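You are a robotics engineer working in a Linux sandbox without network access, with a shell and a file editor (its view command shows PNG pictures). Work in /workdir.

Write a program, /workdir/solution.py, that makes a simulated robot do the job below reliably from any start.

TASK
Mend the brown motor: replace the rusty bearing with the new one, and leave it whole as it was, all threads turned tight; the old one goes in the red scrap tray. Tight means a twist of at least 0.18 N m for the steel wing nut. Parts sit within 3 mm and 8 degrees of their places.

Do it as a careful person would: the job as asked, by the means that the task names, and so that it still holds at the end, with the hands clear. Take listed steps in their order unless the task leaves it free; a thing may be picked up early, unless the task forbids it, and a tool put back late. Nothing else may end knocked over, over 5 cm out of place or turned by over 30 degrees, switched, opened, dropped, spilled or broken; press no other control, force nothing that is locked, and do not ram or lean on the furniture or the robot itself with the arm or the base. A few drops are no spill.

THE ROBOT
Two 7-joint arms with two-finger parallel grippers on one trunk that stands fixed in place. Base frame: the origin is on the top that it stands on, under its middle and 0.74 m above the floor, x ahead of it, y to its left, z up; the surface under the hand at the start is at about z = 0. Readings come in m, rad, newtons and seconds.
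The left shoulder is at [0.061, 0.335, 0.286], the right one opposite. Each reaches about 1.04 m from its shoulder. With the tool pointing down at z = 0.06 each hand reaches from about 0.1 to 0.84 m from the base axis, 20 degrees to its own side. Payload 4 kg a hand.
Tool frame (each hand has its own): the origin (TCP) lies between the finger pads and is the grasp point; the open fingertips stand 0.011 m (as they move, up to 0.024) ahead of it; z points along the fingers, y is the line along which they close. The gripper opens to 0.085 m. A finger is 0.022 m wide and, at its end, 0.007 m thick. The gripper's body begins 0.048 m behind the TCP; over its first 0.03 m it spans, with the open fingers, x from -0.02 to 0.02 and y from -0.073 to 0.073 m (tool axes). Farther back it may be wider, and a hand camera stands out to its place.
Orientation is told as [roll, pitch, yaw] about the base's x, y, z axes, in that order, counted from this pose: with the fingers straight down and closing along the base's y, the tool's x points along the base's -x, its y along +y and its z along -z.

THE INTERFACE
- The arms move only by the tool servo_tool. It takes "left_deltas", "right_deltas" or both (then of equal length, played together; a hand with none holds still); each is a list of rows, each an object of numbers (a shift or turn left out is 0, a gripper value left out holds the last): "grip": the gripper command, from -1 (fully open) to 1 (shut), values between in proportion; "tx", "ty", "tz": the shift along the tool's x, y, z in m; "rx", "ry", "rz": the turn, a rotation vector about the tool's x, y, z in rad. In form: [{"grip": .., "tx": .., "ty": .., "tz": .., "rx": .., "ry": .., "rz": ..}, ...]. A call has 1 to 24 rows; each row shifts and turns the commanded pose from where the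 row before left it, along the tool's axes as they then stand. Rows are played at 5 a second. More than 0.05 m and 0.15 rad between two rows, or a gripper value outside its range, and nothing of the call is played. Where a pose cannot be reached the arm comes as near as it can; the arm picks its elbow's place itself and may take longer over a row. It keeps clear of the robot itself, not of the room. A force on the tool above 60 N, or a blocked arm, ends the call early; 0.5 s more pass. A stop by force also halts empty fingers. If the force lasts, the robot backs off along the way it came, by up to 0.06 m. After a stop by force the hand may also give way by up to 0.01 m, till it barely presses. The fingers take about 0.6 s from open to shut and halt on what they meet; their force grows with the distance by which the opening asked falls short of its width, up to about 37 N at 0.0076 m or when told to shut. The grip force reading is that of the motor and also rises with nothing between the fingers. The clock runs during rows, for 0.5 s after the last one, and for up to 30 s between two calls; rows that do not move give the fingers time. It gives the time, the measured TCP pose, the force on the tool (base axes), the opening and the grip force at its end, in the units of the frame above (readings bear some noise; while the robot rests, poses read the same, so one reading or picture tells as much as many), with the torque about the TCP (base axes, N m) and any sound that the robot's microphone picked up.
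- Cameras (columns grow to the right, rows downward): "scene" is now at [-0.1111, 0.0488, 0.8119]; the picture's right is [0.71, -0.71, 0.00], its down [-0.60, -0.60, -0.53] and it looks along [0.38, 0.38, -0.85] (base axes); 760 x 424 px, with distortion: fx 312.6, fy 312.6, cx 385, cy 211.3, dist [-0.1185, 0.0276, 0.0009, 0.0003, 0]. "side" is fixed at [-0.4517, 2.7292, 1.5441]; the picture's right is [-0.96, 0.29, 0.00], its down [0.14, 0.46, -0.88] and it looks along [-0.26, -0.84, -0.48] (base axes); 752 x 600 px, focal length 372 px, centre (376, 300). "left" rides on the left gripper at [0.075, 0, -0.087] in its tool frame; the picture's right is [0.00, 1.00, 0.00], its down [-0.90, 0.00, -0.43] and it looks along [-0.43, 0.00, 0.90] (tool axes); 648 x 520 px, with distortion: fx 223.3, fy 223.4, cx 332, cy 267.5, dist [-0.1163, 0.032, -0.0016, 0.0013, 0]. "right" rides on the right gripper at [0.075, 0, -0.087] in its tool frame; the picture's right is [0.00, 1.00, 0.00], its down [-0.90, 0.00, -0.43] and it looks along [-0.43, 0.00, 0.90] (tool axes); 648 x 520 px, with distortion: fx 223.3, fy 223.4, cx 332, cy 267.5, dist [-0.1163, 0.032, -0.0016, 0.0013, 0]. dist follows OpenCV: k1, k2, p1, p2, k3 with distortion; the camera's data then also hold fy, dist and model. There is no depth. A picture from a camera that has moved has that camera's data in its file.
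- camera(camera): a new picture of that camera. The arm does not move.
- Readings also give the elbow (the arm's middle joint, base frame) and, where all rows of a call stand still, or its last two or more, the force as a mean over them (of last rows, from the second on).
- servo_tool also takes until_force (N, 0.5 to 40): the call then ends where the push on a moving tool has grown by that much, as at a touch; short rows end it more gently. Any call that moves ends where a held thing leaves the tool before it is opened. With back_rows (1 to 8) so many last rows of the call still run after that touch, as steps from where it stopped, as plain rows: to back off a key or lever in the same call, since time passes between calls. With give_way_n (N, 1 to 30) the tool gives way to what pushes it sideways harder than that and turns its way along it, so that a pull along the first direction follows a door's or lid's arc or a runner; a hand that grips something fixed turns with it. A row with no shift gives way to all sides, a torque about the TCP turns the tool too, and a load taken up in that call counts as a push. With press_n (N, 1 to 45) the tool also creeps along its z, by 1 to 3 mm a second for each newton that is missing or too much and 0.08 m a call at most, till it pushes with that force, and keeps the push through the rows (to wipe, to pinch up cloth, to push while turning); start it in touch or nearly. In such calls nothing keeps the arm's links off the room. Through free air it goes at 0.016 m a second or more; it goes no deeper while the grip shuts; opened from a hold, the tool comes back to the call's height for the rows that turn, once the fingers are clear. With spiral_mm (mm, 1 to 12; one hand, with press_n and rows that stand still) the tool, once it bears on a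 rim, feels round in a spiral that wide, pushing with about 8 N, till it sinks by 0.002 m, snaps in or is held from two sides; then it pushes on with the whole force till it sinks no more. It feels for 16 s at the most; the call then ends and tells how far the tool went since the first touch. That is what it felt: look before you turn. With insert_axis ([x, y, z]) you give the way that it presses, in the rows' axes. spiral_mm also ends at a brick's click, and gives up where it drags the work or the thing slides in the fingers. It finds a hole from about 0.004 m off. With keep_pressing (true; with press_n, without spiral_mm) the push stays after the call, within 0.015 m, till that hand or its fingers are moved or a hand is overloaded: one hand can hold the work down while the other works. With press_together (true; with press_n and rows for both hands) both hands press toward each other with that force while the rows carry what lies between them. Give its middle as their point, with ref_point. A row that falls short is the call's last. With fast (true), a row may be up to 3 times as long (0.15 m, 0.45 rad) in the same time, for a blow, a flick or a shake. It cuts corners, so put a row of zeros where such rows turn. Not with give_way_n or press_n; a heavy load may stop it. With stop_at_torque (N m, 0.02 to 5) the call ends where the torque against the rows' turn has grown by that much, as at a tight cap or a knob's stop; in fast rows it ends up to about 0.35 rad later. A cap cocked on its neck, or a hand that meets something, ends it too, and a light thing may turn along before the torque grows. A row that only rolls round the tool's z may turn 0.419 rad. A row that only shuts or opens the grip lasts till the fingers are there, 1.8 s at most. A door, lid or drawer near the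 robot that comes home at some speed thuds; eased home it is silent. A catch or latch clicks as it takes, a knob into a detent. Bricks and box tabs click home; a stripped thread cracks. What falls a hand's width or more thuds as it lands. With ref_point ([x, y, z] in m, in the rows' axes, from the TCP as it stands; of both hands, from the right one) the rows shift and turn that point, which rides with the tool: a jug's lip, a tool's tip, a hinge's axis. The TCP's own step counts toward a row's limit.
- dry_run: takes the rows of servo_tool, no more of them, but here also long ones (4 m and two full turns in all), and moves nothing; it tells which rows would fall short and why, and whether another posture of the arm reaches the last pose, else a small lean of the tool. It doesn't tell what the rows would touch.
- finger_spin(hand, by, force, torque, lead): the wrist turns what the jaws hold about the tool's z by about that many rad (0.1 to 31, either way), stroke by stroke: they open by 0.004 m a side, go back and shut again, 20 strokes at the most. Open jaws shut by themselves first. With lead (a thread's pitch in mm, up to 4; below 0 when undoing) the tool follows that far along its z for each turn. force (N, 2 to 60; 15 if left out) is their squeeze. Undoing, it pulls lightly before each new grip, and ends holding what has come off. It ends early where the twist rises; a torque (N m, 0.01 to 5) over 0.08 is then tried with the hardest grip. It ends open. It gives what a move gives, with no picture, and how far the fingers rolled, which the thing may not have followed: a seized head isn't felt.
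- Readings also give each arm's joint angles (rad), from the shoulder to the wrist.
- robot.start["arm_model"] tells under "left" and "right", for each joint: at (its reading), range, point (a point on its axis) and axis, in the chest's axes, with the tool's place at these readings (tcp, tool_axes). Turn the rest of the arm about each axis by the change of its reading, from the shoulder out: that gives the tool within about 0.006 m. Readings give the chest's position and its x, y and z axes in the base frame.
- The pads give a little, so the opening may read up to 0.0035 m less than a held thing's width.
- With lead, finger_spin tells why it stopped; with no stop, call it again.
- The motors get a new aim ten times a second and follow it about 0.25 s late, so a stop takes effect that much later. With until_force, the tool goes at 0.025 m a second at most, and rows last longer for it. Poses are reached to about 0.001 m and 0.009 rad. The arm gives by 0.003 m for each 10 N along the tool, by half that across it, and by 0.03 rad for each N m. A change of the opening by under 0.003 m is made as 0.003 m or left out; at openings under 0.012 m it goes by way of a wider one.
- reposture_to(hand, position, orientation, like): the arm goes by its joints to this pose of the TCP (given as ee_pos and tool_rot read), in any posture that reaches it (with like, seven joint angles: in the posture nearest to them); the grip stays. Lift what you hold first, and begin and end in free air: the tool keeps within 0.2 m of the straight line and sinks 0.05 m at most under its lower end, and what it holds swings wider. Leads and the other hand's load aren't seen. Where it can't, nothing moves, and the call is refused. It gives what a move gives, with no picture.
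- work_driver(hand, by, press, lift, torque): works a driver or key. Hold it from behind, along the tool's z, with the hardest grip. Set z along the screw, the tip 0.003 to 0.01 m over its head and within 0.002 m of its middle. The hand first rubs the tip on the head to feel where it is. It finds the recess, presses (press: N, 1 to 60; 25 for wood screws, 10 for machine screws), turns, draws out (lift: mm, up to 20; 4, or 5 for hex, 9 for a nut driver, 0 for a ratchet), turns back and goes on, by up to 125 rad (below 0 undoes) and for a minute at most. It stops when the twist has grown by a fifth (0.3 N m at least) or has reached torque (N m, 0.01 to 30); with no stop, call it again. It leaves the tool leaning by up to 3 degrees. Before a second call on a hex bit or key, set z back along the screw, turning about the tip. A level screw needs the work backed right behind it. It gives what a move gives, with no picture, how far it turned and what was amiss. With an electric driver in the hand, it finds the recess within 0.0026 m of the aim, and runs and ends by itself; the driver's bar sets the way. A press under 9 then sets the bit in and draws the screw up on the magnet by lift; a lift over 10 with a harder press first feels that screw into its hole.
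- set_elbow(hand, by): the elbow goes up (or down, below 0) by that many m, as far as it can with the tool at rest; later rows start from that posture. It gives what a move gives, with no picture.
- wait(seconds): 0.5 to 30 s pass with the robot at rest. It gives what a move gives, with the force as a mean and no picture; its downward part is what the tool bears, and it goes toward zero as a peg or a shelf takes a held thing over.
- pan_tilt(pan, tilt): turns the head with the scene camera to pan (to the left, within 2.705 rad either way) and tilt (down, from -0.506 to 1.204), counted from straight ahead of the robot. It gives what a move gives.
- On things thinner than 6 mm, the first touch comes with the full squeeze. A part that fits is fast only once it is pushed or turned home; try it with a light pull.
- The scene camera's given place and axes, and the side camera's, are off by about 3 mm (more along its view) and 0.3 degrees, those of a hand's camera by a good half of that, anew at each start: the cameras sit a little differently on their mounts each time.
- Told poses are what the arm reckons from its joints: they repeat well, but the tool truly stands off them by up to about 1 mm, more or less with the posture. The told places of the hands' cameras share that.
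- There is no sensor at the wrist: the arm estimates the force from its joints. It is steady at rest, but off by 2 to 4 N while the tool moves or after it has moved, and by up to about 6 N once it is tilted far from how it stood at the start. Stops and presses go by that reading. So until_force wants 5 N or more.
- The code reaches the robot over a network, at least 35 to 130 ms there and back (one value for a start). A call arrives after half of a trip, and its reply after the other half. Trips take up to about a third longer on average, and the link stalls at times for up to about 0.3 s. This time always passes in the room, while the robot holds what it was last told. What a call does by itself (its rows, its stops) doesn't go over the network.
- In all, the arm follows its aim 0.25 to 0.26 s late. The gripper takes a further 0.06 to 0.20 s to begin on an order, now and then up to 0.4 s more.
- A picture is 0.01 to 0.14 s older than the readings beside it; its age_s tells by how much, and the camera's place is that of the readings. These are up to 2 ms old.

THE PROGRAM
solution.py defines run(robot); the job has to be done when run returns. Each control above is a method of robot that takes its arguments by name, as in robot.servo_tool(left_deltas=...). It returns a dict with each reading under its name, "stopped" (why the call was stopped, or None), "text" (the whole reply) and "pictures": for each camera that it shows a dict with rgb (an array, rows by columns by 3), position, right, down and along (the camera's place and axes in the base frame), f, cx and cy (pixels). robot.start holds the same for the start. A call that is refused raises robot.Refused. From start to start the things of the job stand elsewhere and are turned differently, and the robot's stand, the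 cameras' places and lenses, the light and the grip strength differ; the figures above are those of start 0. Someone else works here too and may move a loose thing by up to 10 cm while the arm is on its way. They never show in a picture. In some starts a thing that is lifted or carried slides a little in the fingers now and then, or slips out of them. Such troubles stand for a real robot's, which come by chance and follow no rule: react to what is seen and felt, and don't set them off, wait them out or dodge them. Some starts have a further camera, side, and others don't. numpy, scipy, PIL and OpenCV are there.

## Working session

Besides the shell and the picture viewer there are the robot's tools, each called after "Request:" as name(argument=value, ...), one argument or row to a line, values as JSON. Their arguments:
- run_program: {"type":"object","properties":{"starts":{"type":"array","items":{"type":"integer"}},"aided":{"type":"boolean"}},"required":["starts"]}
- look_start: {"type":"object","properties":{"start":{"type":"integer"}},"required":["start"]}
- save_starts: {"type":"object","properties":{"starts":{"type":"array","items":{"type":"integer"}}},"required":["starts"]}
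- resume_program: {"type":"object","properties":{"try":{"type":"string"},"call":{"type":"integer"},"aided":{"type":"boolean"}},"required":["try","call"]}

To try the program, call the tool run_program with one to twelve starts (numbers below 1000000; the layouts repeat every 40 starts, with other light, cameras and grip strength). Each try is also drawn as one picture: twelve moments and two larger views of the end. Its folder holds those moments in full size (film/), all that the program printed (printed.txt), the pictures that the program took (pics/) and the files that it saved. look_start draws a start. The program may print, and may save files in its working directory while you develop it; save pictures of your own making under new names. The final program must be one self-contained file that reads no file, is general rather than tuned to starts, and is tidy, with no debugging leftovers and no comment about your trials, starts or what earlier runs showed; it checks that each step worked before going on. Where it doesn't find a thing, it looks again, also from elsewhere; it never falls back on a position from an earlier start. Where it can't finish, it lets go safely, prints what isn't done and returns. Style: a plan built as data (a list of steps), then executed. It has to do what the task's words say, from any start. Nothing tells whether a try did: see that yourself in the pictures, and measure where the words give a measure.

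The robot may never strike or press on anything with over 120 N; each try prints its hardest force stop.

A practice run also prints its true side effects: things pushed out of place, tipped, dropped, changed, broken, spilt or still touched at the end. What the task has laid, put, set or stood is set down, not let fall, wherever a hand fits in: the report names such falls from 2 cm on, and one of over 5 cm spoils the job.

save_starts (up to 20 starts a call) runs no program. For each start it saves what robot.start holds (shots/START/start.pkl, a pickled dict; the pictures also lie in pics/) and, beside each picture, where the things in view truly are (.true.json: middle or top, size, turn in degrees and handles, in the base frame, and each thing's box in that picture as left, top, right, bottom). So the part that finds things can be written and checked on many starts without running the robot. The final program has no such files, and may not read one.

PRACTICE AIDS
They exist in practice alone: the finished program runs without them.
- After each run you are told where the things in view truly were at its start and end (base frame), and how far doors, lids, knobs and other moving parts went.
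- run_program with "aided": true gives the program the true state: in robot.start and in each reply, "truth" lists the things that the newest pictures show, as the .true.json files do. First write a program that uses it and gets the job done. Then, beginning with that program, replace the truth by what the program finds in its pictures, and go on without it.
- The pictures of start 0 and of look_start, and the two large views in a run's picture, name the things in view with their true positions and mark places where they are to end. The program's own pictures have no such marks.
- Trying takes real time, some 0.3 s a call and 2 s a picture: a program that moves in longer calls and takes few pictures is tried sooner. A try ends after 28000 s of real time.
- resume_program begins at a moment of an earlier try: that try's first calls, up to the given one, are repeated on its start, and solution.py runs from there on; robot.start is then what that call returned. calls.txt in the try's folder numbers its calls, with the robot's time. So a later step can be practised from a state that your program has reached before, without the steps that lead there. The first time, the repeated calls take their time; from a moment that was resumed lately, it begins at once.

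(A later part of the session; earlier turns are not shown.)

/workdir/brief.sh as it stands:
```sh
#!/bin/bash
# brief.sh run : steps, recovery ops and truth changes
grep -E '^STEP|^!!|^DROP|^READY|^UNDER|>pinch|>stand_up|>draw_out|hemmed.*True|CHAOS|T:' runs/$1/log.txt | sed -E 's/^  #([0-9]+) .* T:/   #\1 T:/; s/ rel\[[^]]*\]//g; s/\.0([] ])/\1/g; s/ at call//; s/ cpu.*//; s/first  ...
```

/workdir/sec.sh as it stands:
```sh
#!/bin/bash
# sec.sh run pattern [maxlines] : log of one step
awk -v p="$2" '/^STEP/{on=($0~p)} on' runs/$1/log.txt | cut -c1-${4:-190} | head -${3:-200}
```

```bash
cd /workdir && for s in 141 144; do echo == $s; grep -A9 '^STEPS' runs/027_start$s/log.txt | awk '{print $4,$5,$6,$8}' | tr '\n' '|' ; echo; grep -B1 '^RES' runs/027_start$s/log.txt | grep -v '^--' | sed -E 's/ J[-0-9.,]+.*//; s/^ +#[0-9]+ [0-9]+s//; s/\(left hand\).*//; s/ M-?0.*//' | paste - - | cut -c1-150; done; grep '^RES' runs/027_start141/log.txt | head -1
```

```text
== 141
   |[647.9 605.1 34.8] F-0,1,-0|[647.8 604.9 33.7] F1,1,0|[648.1 604.8 33.2] F1,0,0|[648.1 604.8 33.1] F0,0,3|[648.1 604.8 33.1] F-0,-0,4|[648.1 604.9 33.1] F-1,-0,6|[648.1 604.9 33.1] F-1,-0,7|[648.1 604.9 33.1] F-2,-1,8|[648.1 604.9 33.1] F-3,-1,10|   |   |[370.3 329.6 35.4] F2,-0,-2|[370.6 329.6 34.3] F1,-1,-1|[370.5 329.6 33.2] F1,-1,-2|[370.8 329.6 33.1] F1,-1,1|[370.9 329.6 33.1] F-0,-0,5|[370.9 329.6 33.1] F-1,-0,6|[370.8 329.8 33.1] F0,-1,9|[370.9 329.6 33.1] F-2,-1,11|[370.9 329.6 33.1] F-2,-1,14|
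 17r until_=6 [649.0 605.5 33.3] r-1,0,-2.842 F2,0,0	RES 0.002 6 51.4 1.90 stopped in row 13 
 16r until_=6 [648.9 605.1 33.3] r-1,-2,-2.842 F-0,-0,2	RES 0.002 6 51.0 2.00 stopped in row 12 
 16r until_=6 [649.0 605.2 33.2] r-1,-2,-2.842 F2,-1,1	RES 0.002 6 51.0 2.00 stopped in row 12 
 24r until_=6 [649.0 605.0 33.2] r-1,-2,-2.842 F1,0,-0	RES 0.001 6 43.6 0.98 stopped in row 17 
 24r until_=6 [648.8 605.1 33.1] r-1,0,-2.842 F-1,-1,0	RES 0.001 6 44.0 1.00 stopped in row 14 
 24r until_=6 [649.2 604.7 33.0] r-1,0,-2.842 F1,0,0	RES 0.001 6 44.0 1.00 stopped in row 15 
 16r until_=4 [649.0 604.9 33.1] r-1,-2,-2.842 F2,0,1	RES 0.002 4 51.0 2.00 stopped in row 12 
 16r until_=4 [649.0 604.8 33.2] r-1,-2,-2.842 F0,-0,0	RES 0.002 4 51.0 2.00 stopped in row 11 
 16r until_=4 [649.1 604.8 33.1] r-1,-2,-2.842 F0,-2,1	RES 0.002 4 51.0 2.00 stopped in row 12 
 9r until_=6 [648.9 605.4 33.0] r-1,-2,-2.842 F-0,2,1	RES 0.004 6 51.0 3.75 stopped in row 7 
 9r until_=6 [649.0 605.0 33.1] r-1,-2,-2.842 F2,0,1	RES 0.004 6 51.0 3.75 stopped in row 7 
 16r until_=6 [370.2 329.9 33.2] r-1,-2,-2.842 F0,-0,0	RES 0.002 6 51.0 2.00 stopped in row 12 
 16r until_=6 [370.2 329.9 33.1] r-1,0,-2.842 F0,-1,0	RES 0.002 6 51.0 2.00 stopped in row 11 
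 16r until_=6 [370.4 330.1 33.1] r-1,0,-2.842 F1,0,-0	RES 0.002 6 51.0 2.00 stopped in row 11 
 24r until_=6 [370.2 329.7 33.2] r-1,-2,-2.842 F-0,-1,0	RES 0.001 6 44.0 1.00 stopped in row 14 
 24r until_=6 [370.3 329.8 33.3] r-1,0,-2.842 F0,-0,0	RES 0.001 6 44.0 1.00 stopped in row 14 
 24r until_=6 [370.3 329.4 33.0] r-1,-2,-2.842 F0,0,-0	RES 0.001 6 44.0 1.00 stopped in row 15 
 16r until_=4 [371.0 330.4 33.2] r-1,0,-2.842 F1,1,0	RES 0.002 4 51.0 2.00 stopped in row 11 
 16r until_=4 [370.4 329.8 33.2] r-1,-2,-2.842 F1,0,0	RES 0.002 4 51.0 2.00 stopped in row 11 
 16r until_=4 [370.4 330.0 33.3] r-1,0,-2.842 F2,1,1	RES 0.002 4 51.0 2.00 stopped in row 11 
 9r until_=6 [369.8 329.1 33.2] r-1,0,-2.842 F1,0,1	RES 0.004 6 51.0 3.75 stopped in row 7 
 9r until_=6 [370.6 330.5 33.1] r-1,0,-2.842 F1,1,2	RES 0.004 6 51.0 3.75 stopped in row 7 
== 144
   |[648.2 605.7 34.4] F1,-0,2|[648.4 605.7 34.1] F1,-0,3|[648.4 605.8 34.1] F1,-1,4|[648.4 605.8 34.0] F-0,-1,5|[648.4 605.8 34.0] F-1,-1,7|[648.4 605.9 34.0] F-1,-1,8|[648.4 605.9 34.0] F-2,-2,10|[648.4 605.9 34.0] F-3,-2,11|[648.4 605.9 34.0] F-3,-2,12|   |   |[369.4 330.0 34.8] F1,-2,1|[369.4 329.9 33.8] F1,-2,1|[369.7 329.8 33.7] F1,-3,4|[369.7 329.8 33.7] F1,-2,7|[369.7 329.8 33.7] F0,-2,7|[369.7 329.8 33.7] F0,-2,10|[369.7 329.9 33.7] F-1,-2,12|[369.7 329.9 33.7] F-1,-2,14|[369.7 329.8 33.7] F-1,-2,19|
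 17r until_=6 [648.3 605.1 34.1] r-2,-2,-3.075 F1,-0,2	RES 0.002 6 51.0 1.88 stopped in row 12 
 16r until_=6 [648.9 605.7 34.1] r-2,-2,-3.075 F0,-1,0	RES 0.002 6 51.0 2.00 stopped in row 12 
 16r until_=6 [648.9 605.5 34.0] r-2,-2,-3.075 F1,-1,2	RES 0.002 6 51.0 2.00 stopped in row 12 
 24r until_=6 [649.0 605.4 34.1] r-2,-2,-3.075 F-0,-1,3	RES 0.001 6 43.3 0.97 stopped in row 12 
 24r until_=6 [648.7 605.4 34.4] r-2,-2,-3.075 F0,-1,2	RES 0.001 6 42.7 0.97 stopped in row 13 
 24r until_=6 [648.8 605.3 34.1] r-2,-2,-3.075 F0,-1,2	RES 0.001 6 43.3 0.97 stopped in row 13 
 16r until_=4 [648.6 605.5 34.2] r-2,-2,-3.075 F-0,-1,2	RES 0.002 4 51.0 2.00 stopped in row 11 
 17r until_=4 [648.3 605.2 34.2] r-2,-2,-3.075 F1,-1,2	RES 0.002 4 51.0 1.88 stopped in row 11 
 17r until_=4 [649.1 605.4 34.1] r-2,-2,-3.075 F-0,-1,2	RES 0.002 4 51.0 1.88 stopped in row 11 
 9r until_=6 [648.6 605.5 34.1] r-2,-2,-3.075 F-0,-2,2	RES 0.004 6 51.0 3.75 stopped in row 7 
 9r until_=6 [649.0 605.4 34.2] r-2,-2,-3.075 F2,-0,1	RES 0.004 6 51.0 3.75 stopped in row 7 
 17r until_=6 [370.6 329.8 33.6] r-2,0,-3.075 F1,-1,2	RES 0.002 6 51.0 1.88 stopped in row 12 
 16r until_=6 [370.8 329.9 33.5] r-2,0,-3.075 F0,-1,2	RES 0.002 6 51.0 2.00 stopped in row 11 
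 16r until_=6 [370.3 330.0 33.5] r-2,-2,-3.075 F0,0,2	RES 0.002 6 51.0 2.00 stopped in row 11 
 24r until_=6 [370.5 329.8 33.9] r-2,0,-3.075 F0,-0,1	RES 0.001 6 43.3 0.97 stopped in row 13 
 24r until_=6 [370.6 330.1 33.9] r-2,0,-3.075 F1,-1,2	RES 0.001 6 44.0 1.00 stopped in row 13 
 24r until_=6 [370.5 329.7 33.8] r-2,0,-3.075 F0,-1,2	RES 0.001 6 44.0 1.00 stopped in row 13 
 16r until_=4 [370.5 330.2 33.4] r-2,-2,-3.075 F1,-2,1	RES 0.002 4 51.0 2.00 stopped in row 11 
 16r until_=4 [370.4 329.3 33.5] r-2,-2,-3.075 F2,0,3	RES 0.002 4 51.0 2.00 stopped in row 11 
 16r until_=4 [370.5 329.5 33.5] r-2,-2,-3.075 F0,-1,2	RES 0.002 4 51.0 2.00 stopped in row 11 
 9r until_=6 [370.8 329.8 33.6] r-2,-2,-3.075 F-1,-1,0	RES 0.004 6 51.0 3.75 stopped in row 7 
 9r until_=6 [370.6 329.6 33.7] r-2,-2,-3.075 F0,-0,4	RES 0.004 6 51.0 3.75 stopped in row 7 
RES 0.002 6 51.4 1.90 stopped in row 13 (left hand): the force on the tool changed by as much as was asked; the commanded pose now lies on the row's line, as far along as the tool got
```

```bash
cd /workdir && ./sec.sh 026_start149 'lay the rusty' 900 200 | grep -E '!!|T:|>close_on|>pinch|>stand|>draw|>lay_down|limit|CHAOS' | sed -E 's/^  #([0-9]+) [0-9]+s [0-9]+r +(until_=. )?(\[[^]]*\]).* T:/   #\1 \3 T:/' | cut -c1-170 | head -50
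```

```text
 >close_on rusty bearing P([485.7 554.4 68.0] t0.0@0 s0.34 h0) -3.1150
CHAOS rusty bearing row 3 [425.2 510.7 140.3]
   #301 [425.2 510.7 140.3] T:rusbea[388.0 490.0 15.0]t0y-128 rel[-37.2 -20.7 -125.3]
!! lay the rusty bearing in the red tray: CHAOS: the held thing left the tool
!! freeing the hand: the rusty bearing slipped out
 >close_on rusty bearing P([388.5 490.1 9.0] t0.0@0 s0.41 h0) -2.5150
CHAOS rusty bearing row 9 [276.3 401.7 159.3]
   #327 [276.3 401.7 159.3] T:rusbea[270.0 410.0 19.0]t0y-134 rel[-6.3 8.3 -140.3] redtra[305.0 411.0 2
!! lay the rusty bearing in the red tray: CHAOS: the held thing left the tool
!! freeing the hand: the rusty bearing slipped out
 >close_on rusty bearing P([270.4 410.6 19.0] t0.0@0 s0.29 h0) -3.1150
   #346 [269.9 411.5 50.0] T:redtra[302.0 412.0 20.0]t0y-12 rel[32.1 0.5 -30.0]
!! lay the rusty bearing in the red tray: the fingers met something beside the rusty bearing
 >close_on rusty bearing P([269.5 410.6 9.0] t0.0@0 s0.29 h0) -3.8650
!! lay the rusty bearing in the red tray: the fingers met something beside the rusty bearing
 >close_on rusty bearing P([269.5 410.5 9.0] t0.0@0 s0.29 h0) -2.3650
!! lay the rusty bearing in the red tray: the fingers met something beside the rusty bearing
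 >close_on rusty bearing P([267.7 411.6 20.0] t0.0@0 s0.29 h0) -4.6150
   #402 [267.9 410.5 43.9] T:redtra[301.0 427.0 20.0]t0y5 rel[33.1 16.5 -23.9]
!! lay the rusty bearing in the red tray: the fingers missed the rusty bearing
 >close_on rusty bearing P([268.3 410.5 9.0] t0.0@0 s0.31 h0) -1.9150
   #421 [268.7 409.7 37.3] T:rusbea[270.0 411.0 19.0]t0y-132 rel[1.3 1.3 -18.3] redtra[303.0 427.0 20.0]t0y5 rel[34.3 17.3 -17
   #424 [268.5 410.3 38.5] T:redtra[303.0 404.0 20.0]t0y-20 rel[34.5 -6.3 -18.5]
!! lay the rusty bearing in the red tray: the fingers missed the rusty bearing
 >close_on rusty bearing P([269.1 411.3 19.0] t0.0@0 s0.30 h0) -3.4650
   #447 [270.8 411.8 64.6] T:rusbea[270.0 411.0 41.0]t3y-94 rel[-0.8 -0.8 -23.6]
   #448 [274.5 394.3 159.9] T:rusbea[276.0 395.0 136.0]t6y-93 rel[1.5 0.7 -23.9]
 >lay_down [310.0 406.9 13.0] -2.8722
   #452 [310.8 406.5 43.4] T:rusbea[312.0 407.0 20.0]t4y-93 rel[1.2 0.5 -23.4]
   #454 [311.1 406.6 42.9] T:rusbea[312.0 407.0 19.0]t0y-93 rel[0.9 0.4 -23.9]
```

```bash
cd /workdir && ./brief.sh 026_start148 150 | head -48; ./sec.sh 026_start143 'set the first' 75 170 | grep -vE 'PIC|best_match|fit_edges|threefold' | sed -n 22,50p
```

```text
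STEP find the motor 0
STEP take the canopy off 33
CHAOS canopy row 3 [533.8 634.1 140.5]
   #47 T:crecan[562 665 21]t180y68
!! take the canopy off: CHAOS: the held thing left the tool
!! freeing the hand: the canopy slipped out
 >stand_up canopy P([561.2 665.1 33] t0.0@-6 s0.71 h-6)
 >pinch canopy P([561.2 665.1 33] t0.0@-6 s0.71 h-6) -3.2416
!! take the canopy off: the fingers missed the canopy
 >stand_up canopy P([561.3 665.5 33] t0.0@6 s0.71 h6)
 >pinch canopy P([561.3 665.5 33] t0.0@6 s0.71 h6) -3.0416
   #131 T:crecan[564 667 21]t180y78
 >stand_up canopy P([592.8 683.3 33] t0.0@4 s0.76 h4)
 >pinch canopy P([592.8 683.3 33] t0.0@4 s0.76 h4) -3.0666
 >stand_up canopy P([593.5 684 33] t0.0@-7 s0.77 h-7)
 >pinch canopy P([593.5 684 33] t0.0@-7 s0.77 h-7) -3.2666
 >stand_up canopy P([592.6 684.4 33] t0.0@-6 s0.76 h-6)
 >pinch canopy P([592.6 684.4 33] t0.0@-6 s0.76 h-6) -3.2416
 >stand_up canopy P([593.6 684.1 33] t0.0@7 s0.76 h7)
 >pinch canopy P([593.6 684.1 33] t0.0@7 s0.76 h7) -3.0166
   #306 T:crecan[595 683 52]t180y162
 >stand_up canopy P([594 683.3 33] t0.0@6 s0.76 h6)
 >pinch canopy P([594 683.3 33] t0.0@6 s0.76 h6) -3.0416
 >stand_up canopy P([594.2 682.6 33] t0.0@-3 s0.77 h-3)
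 >pinch canopy P([594.2 682.6 33] t0.0@-3 s0.77 h-3) -3.1916
!! take the canopy off: the canopy cannot be got upright and in the open
 >stand_up canopy P([593.9 683.1 33] t0.0@-4 s0.76 h-4)
 >pinch canopy P([593.9 683.1 33] t0.0@-4 s0.76 h-4) -3.2166
 >stand_up canopy P([593.2 683.3 33] t0.0@-9 s0.77 h-9)
 >pinch canopy P([593.2 683.3 33] t0.0@-9 s0.77 h-9) -3.2916
 >stand_up canopy P([593.8 682.6 33] t0.0@-0 s0.76 h-0)
 >pinch canopy P([593.8 682.6 33] t0.0@-0 s0.76 h-0) -3.1416
   #513 T:crecan[647 623 21]t180y-47
!! take the canopy off: the fingers missed the canopy
 >stand_up canopy P([645.2 622.9 33] t0.0@6 s0.74 h6)
 >pinch canopy P([645.2 622.9 33] t0.0@6 s0.74 h6) -3.0416
 >stand_up canopy P([603.1 673.2 33] t0.0@-7 s0.75 h-7)
 >pinch canopy P([603.1 673.2 33] t0.0@-7 s0.75 h-7) -3.2666
 >stand_up canopy P([603.8 673.4 33] t0.0@-10 s0.75 h-10)
 >pinch canopy P([603.8 673.4 33] t0.0@-10 s0.75 h-10) -3.3166
 >stand_up canopy P([603.8 673.3 33] t0.0@-3 s0.76 h-3)
 >pinch canopy P([603.8 673.3 33] t0.0@-3 s0.76 h-3) -3.1916
 >stand_up canopy P([602.9 673.8 33] t0.0@-9 s0.75 h-9)
 >pinch canopy P([602.9 673.8 33] t0.0@-9 s0.75 h-9) -3.2916
 >stand_up canopy P([603.5 673 33] t0.0@-7 s0.75 h-7)
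 >pinch canopy P([603.5 673 33] t0.0@-7 s0.75 h-7) -3.2666
 >stand_up canopy P([603 673.7 33] t0.0@-7 s0.76 h-7)
 >pinch canopy P([603 673.7 33] t0.0@-7 s0.76 h-7) -3.2666
  #475 872s 1r  [542.5 743.7 33.5] r2,-4,2.876 F0,-1,-1 M0.01 o12.8 J-1.0,1.1,-0.6,0.6  
  #476 873s 2r  [542.8 744.1 39.6] r4,-4,2.876 F0,1,-1 M-0.07 o12.8 J-1.0,1.1,-0.6,0.6  
  #477 875s 4r  [542.4 743.6 77.3] r4,-4,2.876 F-0,2,-2 M-0.07 o12.8 J-1.0,1.1,-0.6,0.7  
CHAOS first wing nut row 4 [542.6 673.7 99.5]
  #479 878s 8r  [542.6 673.7 99.5] r2,-4,2.876 F-1,1,-1 M0.09 o0.0 J-0.9,1.0,-0.7,0.5 CHAOS: the held thing left the tool  T:stenut[551.0 675.0 15.0]t90y-115 rel[8.4 1.3 
!! set the first wing nut on its stud: CHAOS: the held thing left the tool
 >recover 
  #481 881s 0r second=1.5 [542.6 673.7 99.5] r2,-4,2.876 F-1,1,-2 M0.08 o0.0 J-0.9,1.0,-0.7,0.5  
!! freeing the hand: the first wing nut slipped out
 >recover 
  #483 883s 1r  [542.6 673.7 99.5] r2,-4,2.876 F-0,1,-1 M0.08 o12.2 J-0.9,1.0,-0.7,0.5  
  #484 884s 4r  [542.7 673.4 149.5] r2,-4,2.875 F-1,2,-1 M-0.02 o12.2 J-0.9,0.9,-0.7,0.5  
  #485 886s 2r  [542.3 672.8 175.4] r2,-4,2.876 F0,-0,-1 M0.01 o12.2 J-0.9,0.9,-0.7,0.6  
  #486 888s 9r  [445.8 580.7 175.0] r0,-3,-3.031 F1,-1,-2 M0.01 o12.2 J-1.0,0.6,-0.7,0.1  
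  #489 891s 6r  [469.6 663.9 174.3] r0,-3,-3.031 F0,0,-0 M0.03 o12.2 J-1.0,0.7,-0.7,0.2  
 =fit_shape v76 . [544.0 672.1 57.0] 0.0060 -> P([551.6 678.5 57.0] t0.0@0 s0.33 h121)
 >locate first wing nut
  #492 894s 4r  [468.3 665.4 175.5] r0,-3,-3.031 F-1,0,-0 M0.12 o12.2 J-1.0,0.7,-0.7,0.2  
 =fit_shape v77 . [555.8 684.2 9.0] 0.0080 -> P([556.8 682.7 9.0] t0.0@0 s0.43 h84)
 =fit_shape v77 . [645.8 724.2 9.0] 0.0080 -> P([645.7 728.2 9.0] t0.0@0 s0.36 h29)
 =fit_shape v77 . [636.8 736.2 9.0] 0.0080 -> P([642.6 732.5 9.0] t0.0@0 s0.36 h42)
 =fit_shape v77 . [646.8 707.2 9.0] 0.0080 -> P([648.7 717.1 9.0] t0.0@0 s0.34 h3)
 =fit_shape v77 . [441.8 567.2 51.0] 0.0080 -> P([434.8 568.2 51.0] t0.0@0 s0.22 h134)
  #495 898s 7r  [517.6 767.4 174.8] r0,-3,-3.031 F-0,1,-0 M-0.13 o12.2 J-1.0,1.0,-0.6,0.4  
 =fit_shape v78 . [556.8 682.7 9.0] 0.0200 -> P([548.2 676.7 9.0] t0.0@0 s0.54 h121)
  #498 901s 4r  [503.6 763.7 174.9] r0,-3,-3.031 F1,0,0 M0.06 o12.2 J-1.0,0.9,-0.6,0.4  
 =fit_shape v79 . [548.2 676.7 9.0] 0.0200 -> P([548.8 676.9 9.0] t0.0@0 s0.57 h120)
 >draw_out first wing nut P([548.8 676.9 9.0] t0.0@0 s0.81 h120)
```

```bash
cd /workdir && ls && wc -l src/*
```

```text
all.txt
body.py
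brief.sh
build.sh
dev
lg.sh
lib0.py
mont.py
ops.sh
pics
runs
sec.sh
shots
solution.py
src
src_bak4
src_bak5
src_bak6
src_bak7
start0
tr.py
v
  481 src/a_vision.py
  204 src/b_hand.py
  891 src/c_job.py
  102 src/z_dev.py
 1678 total
```

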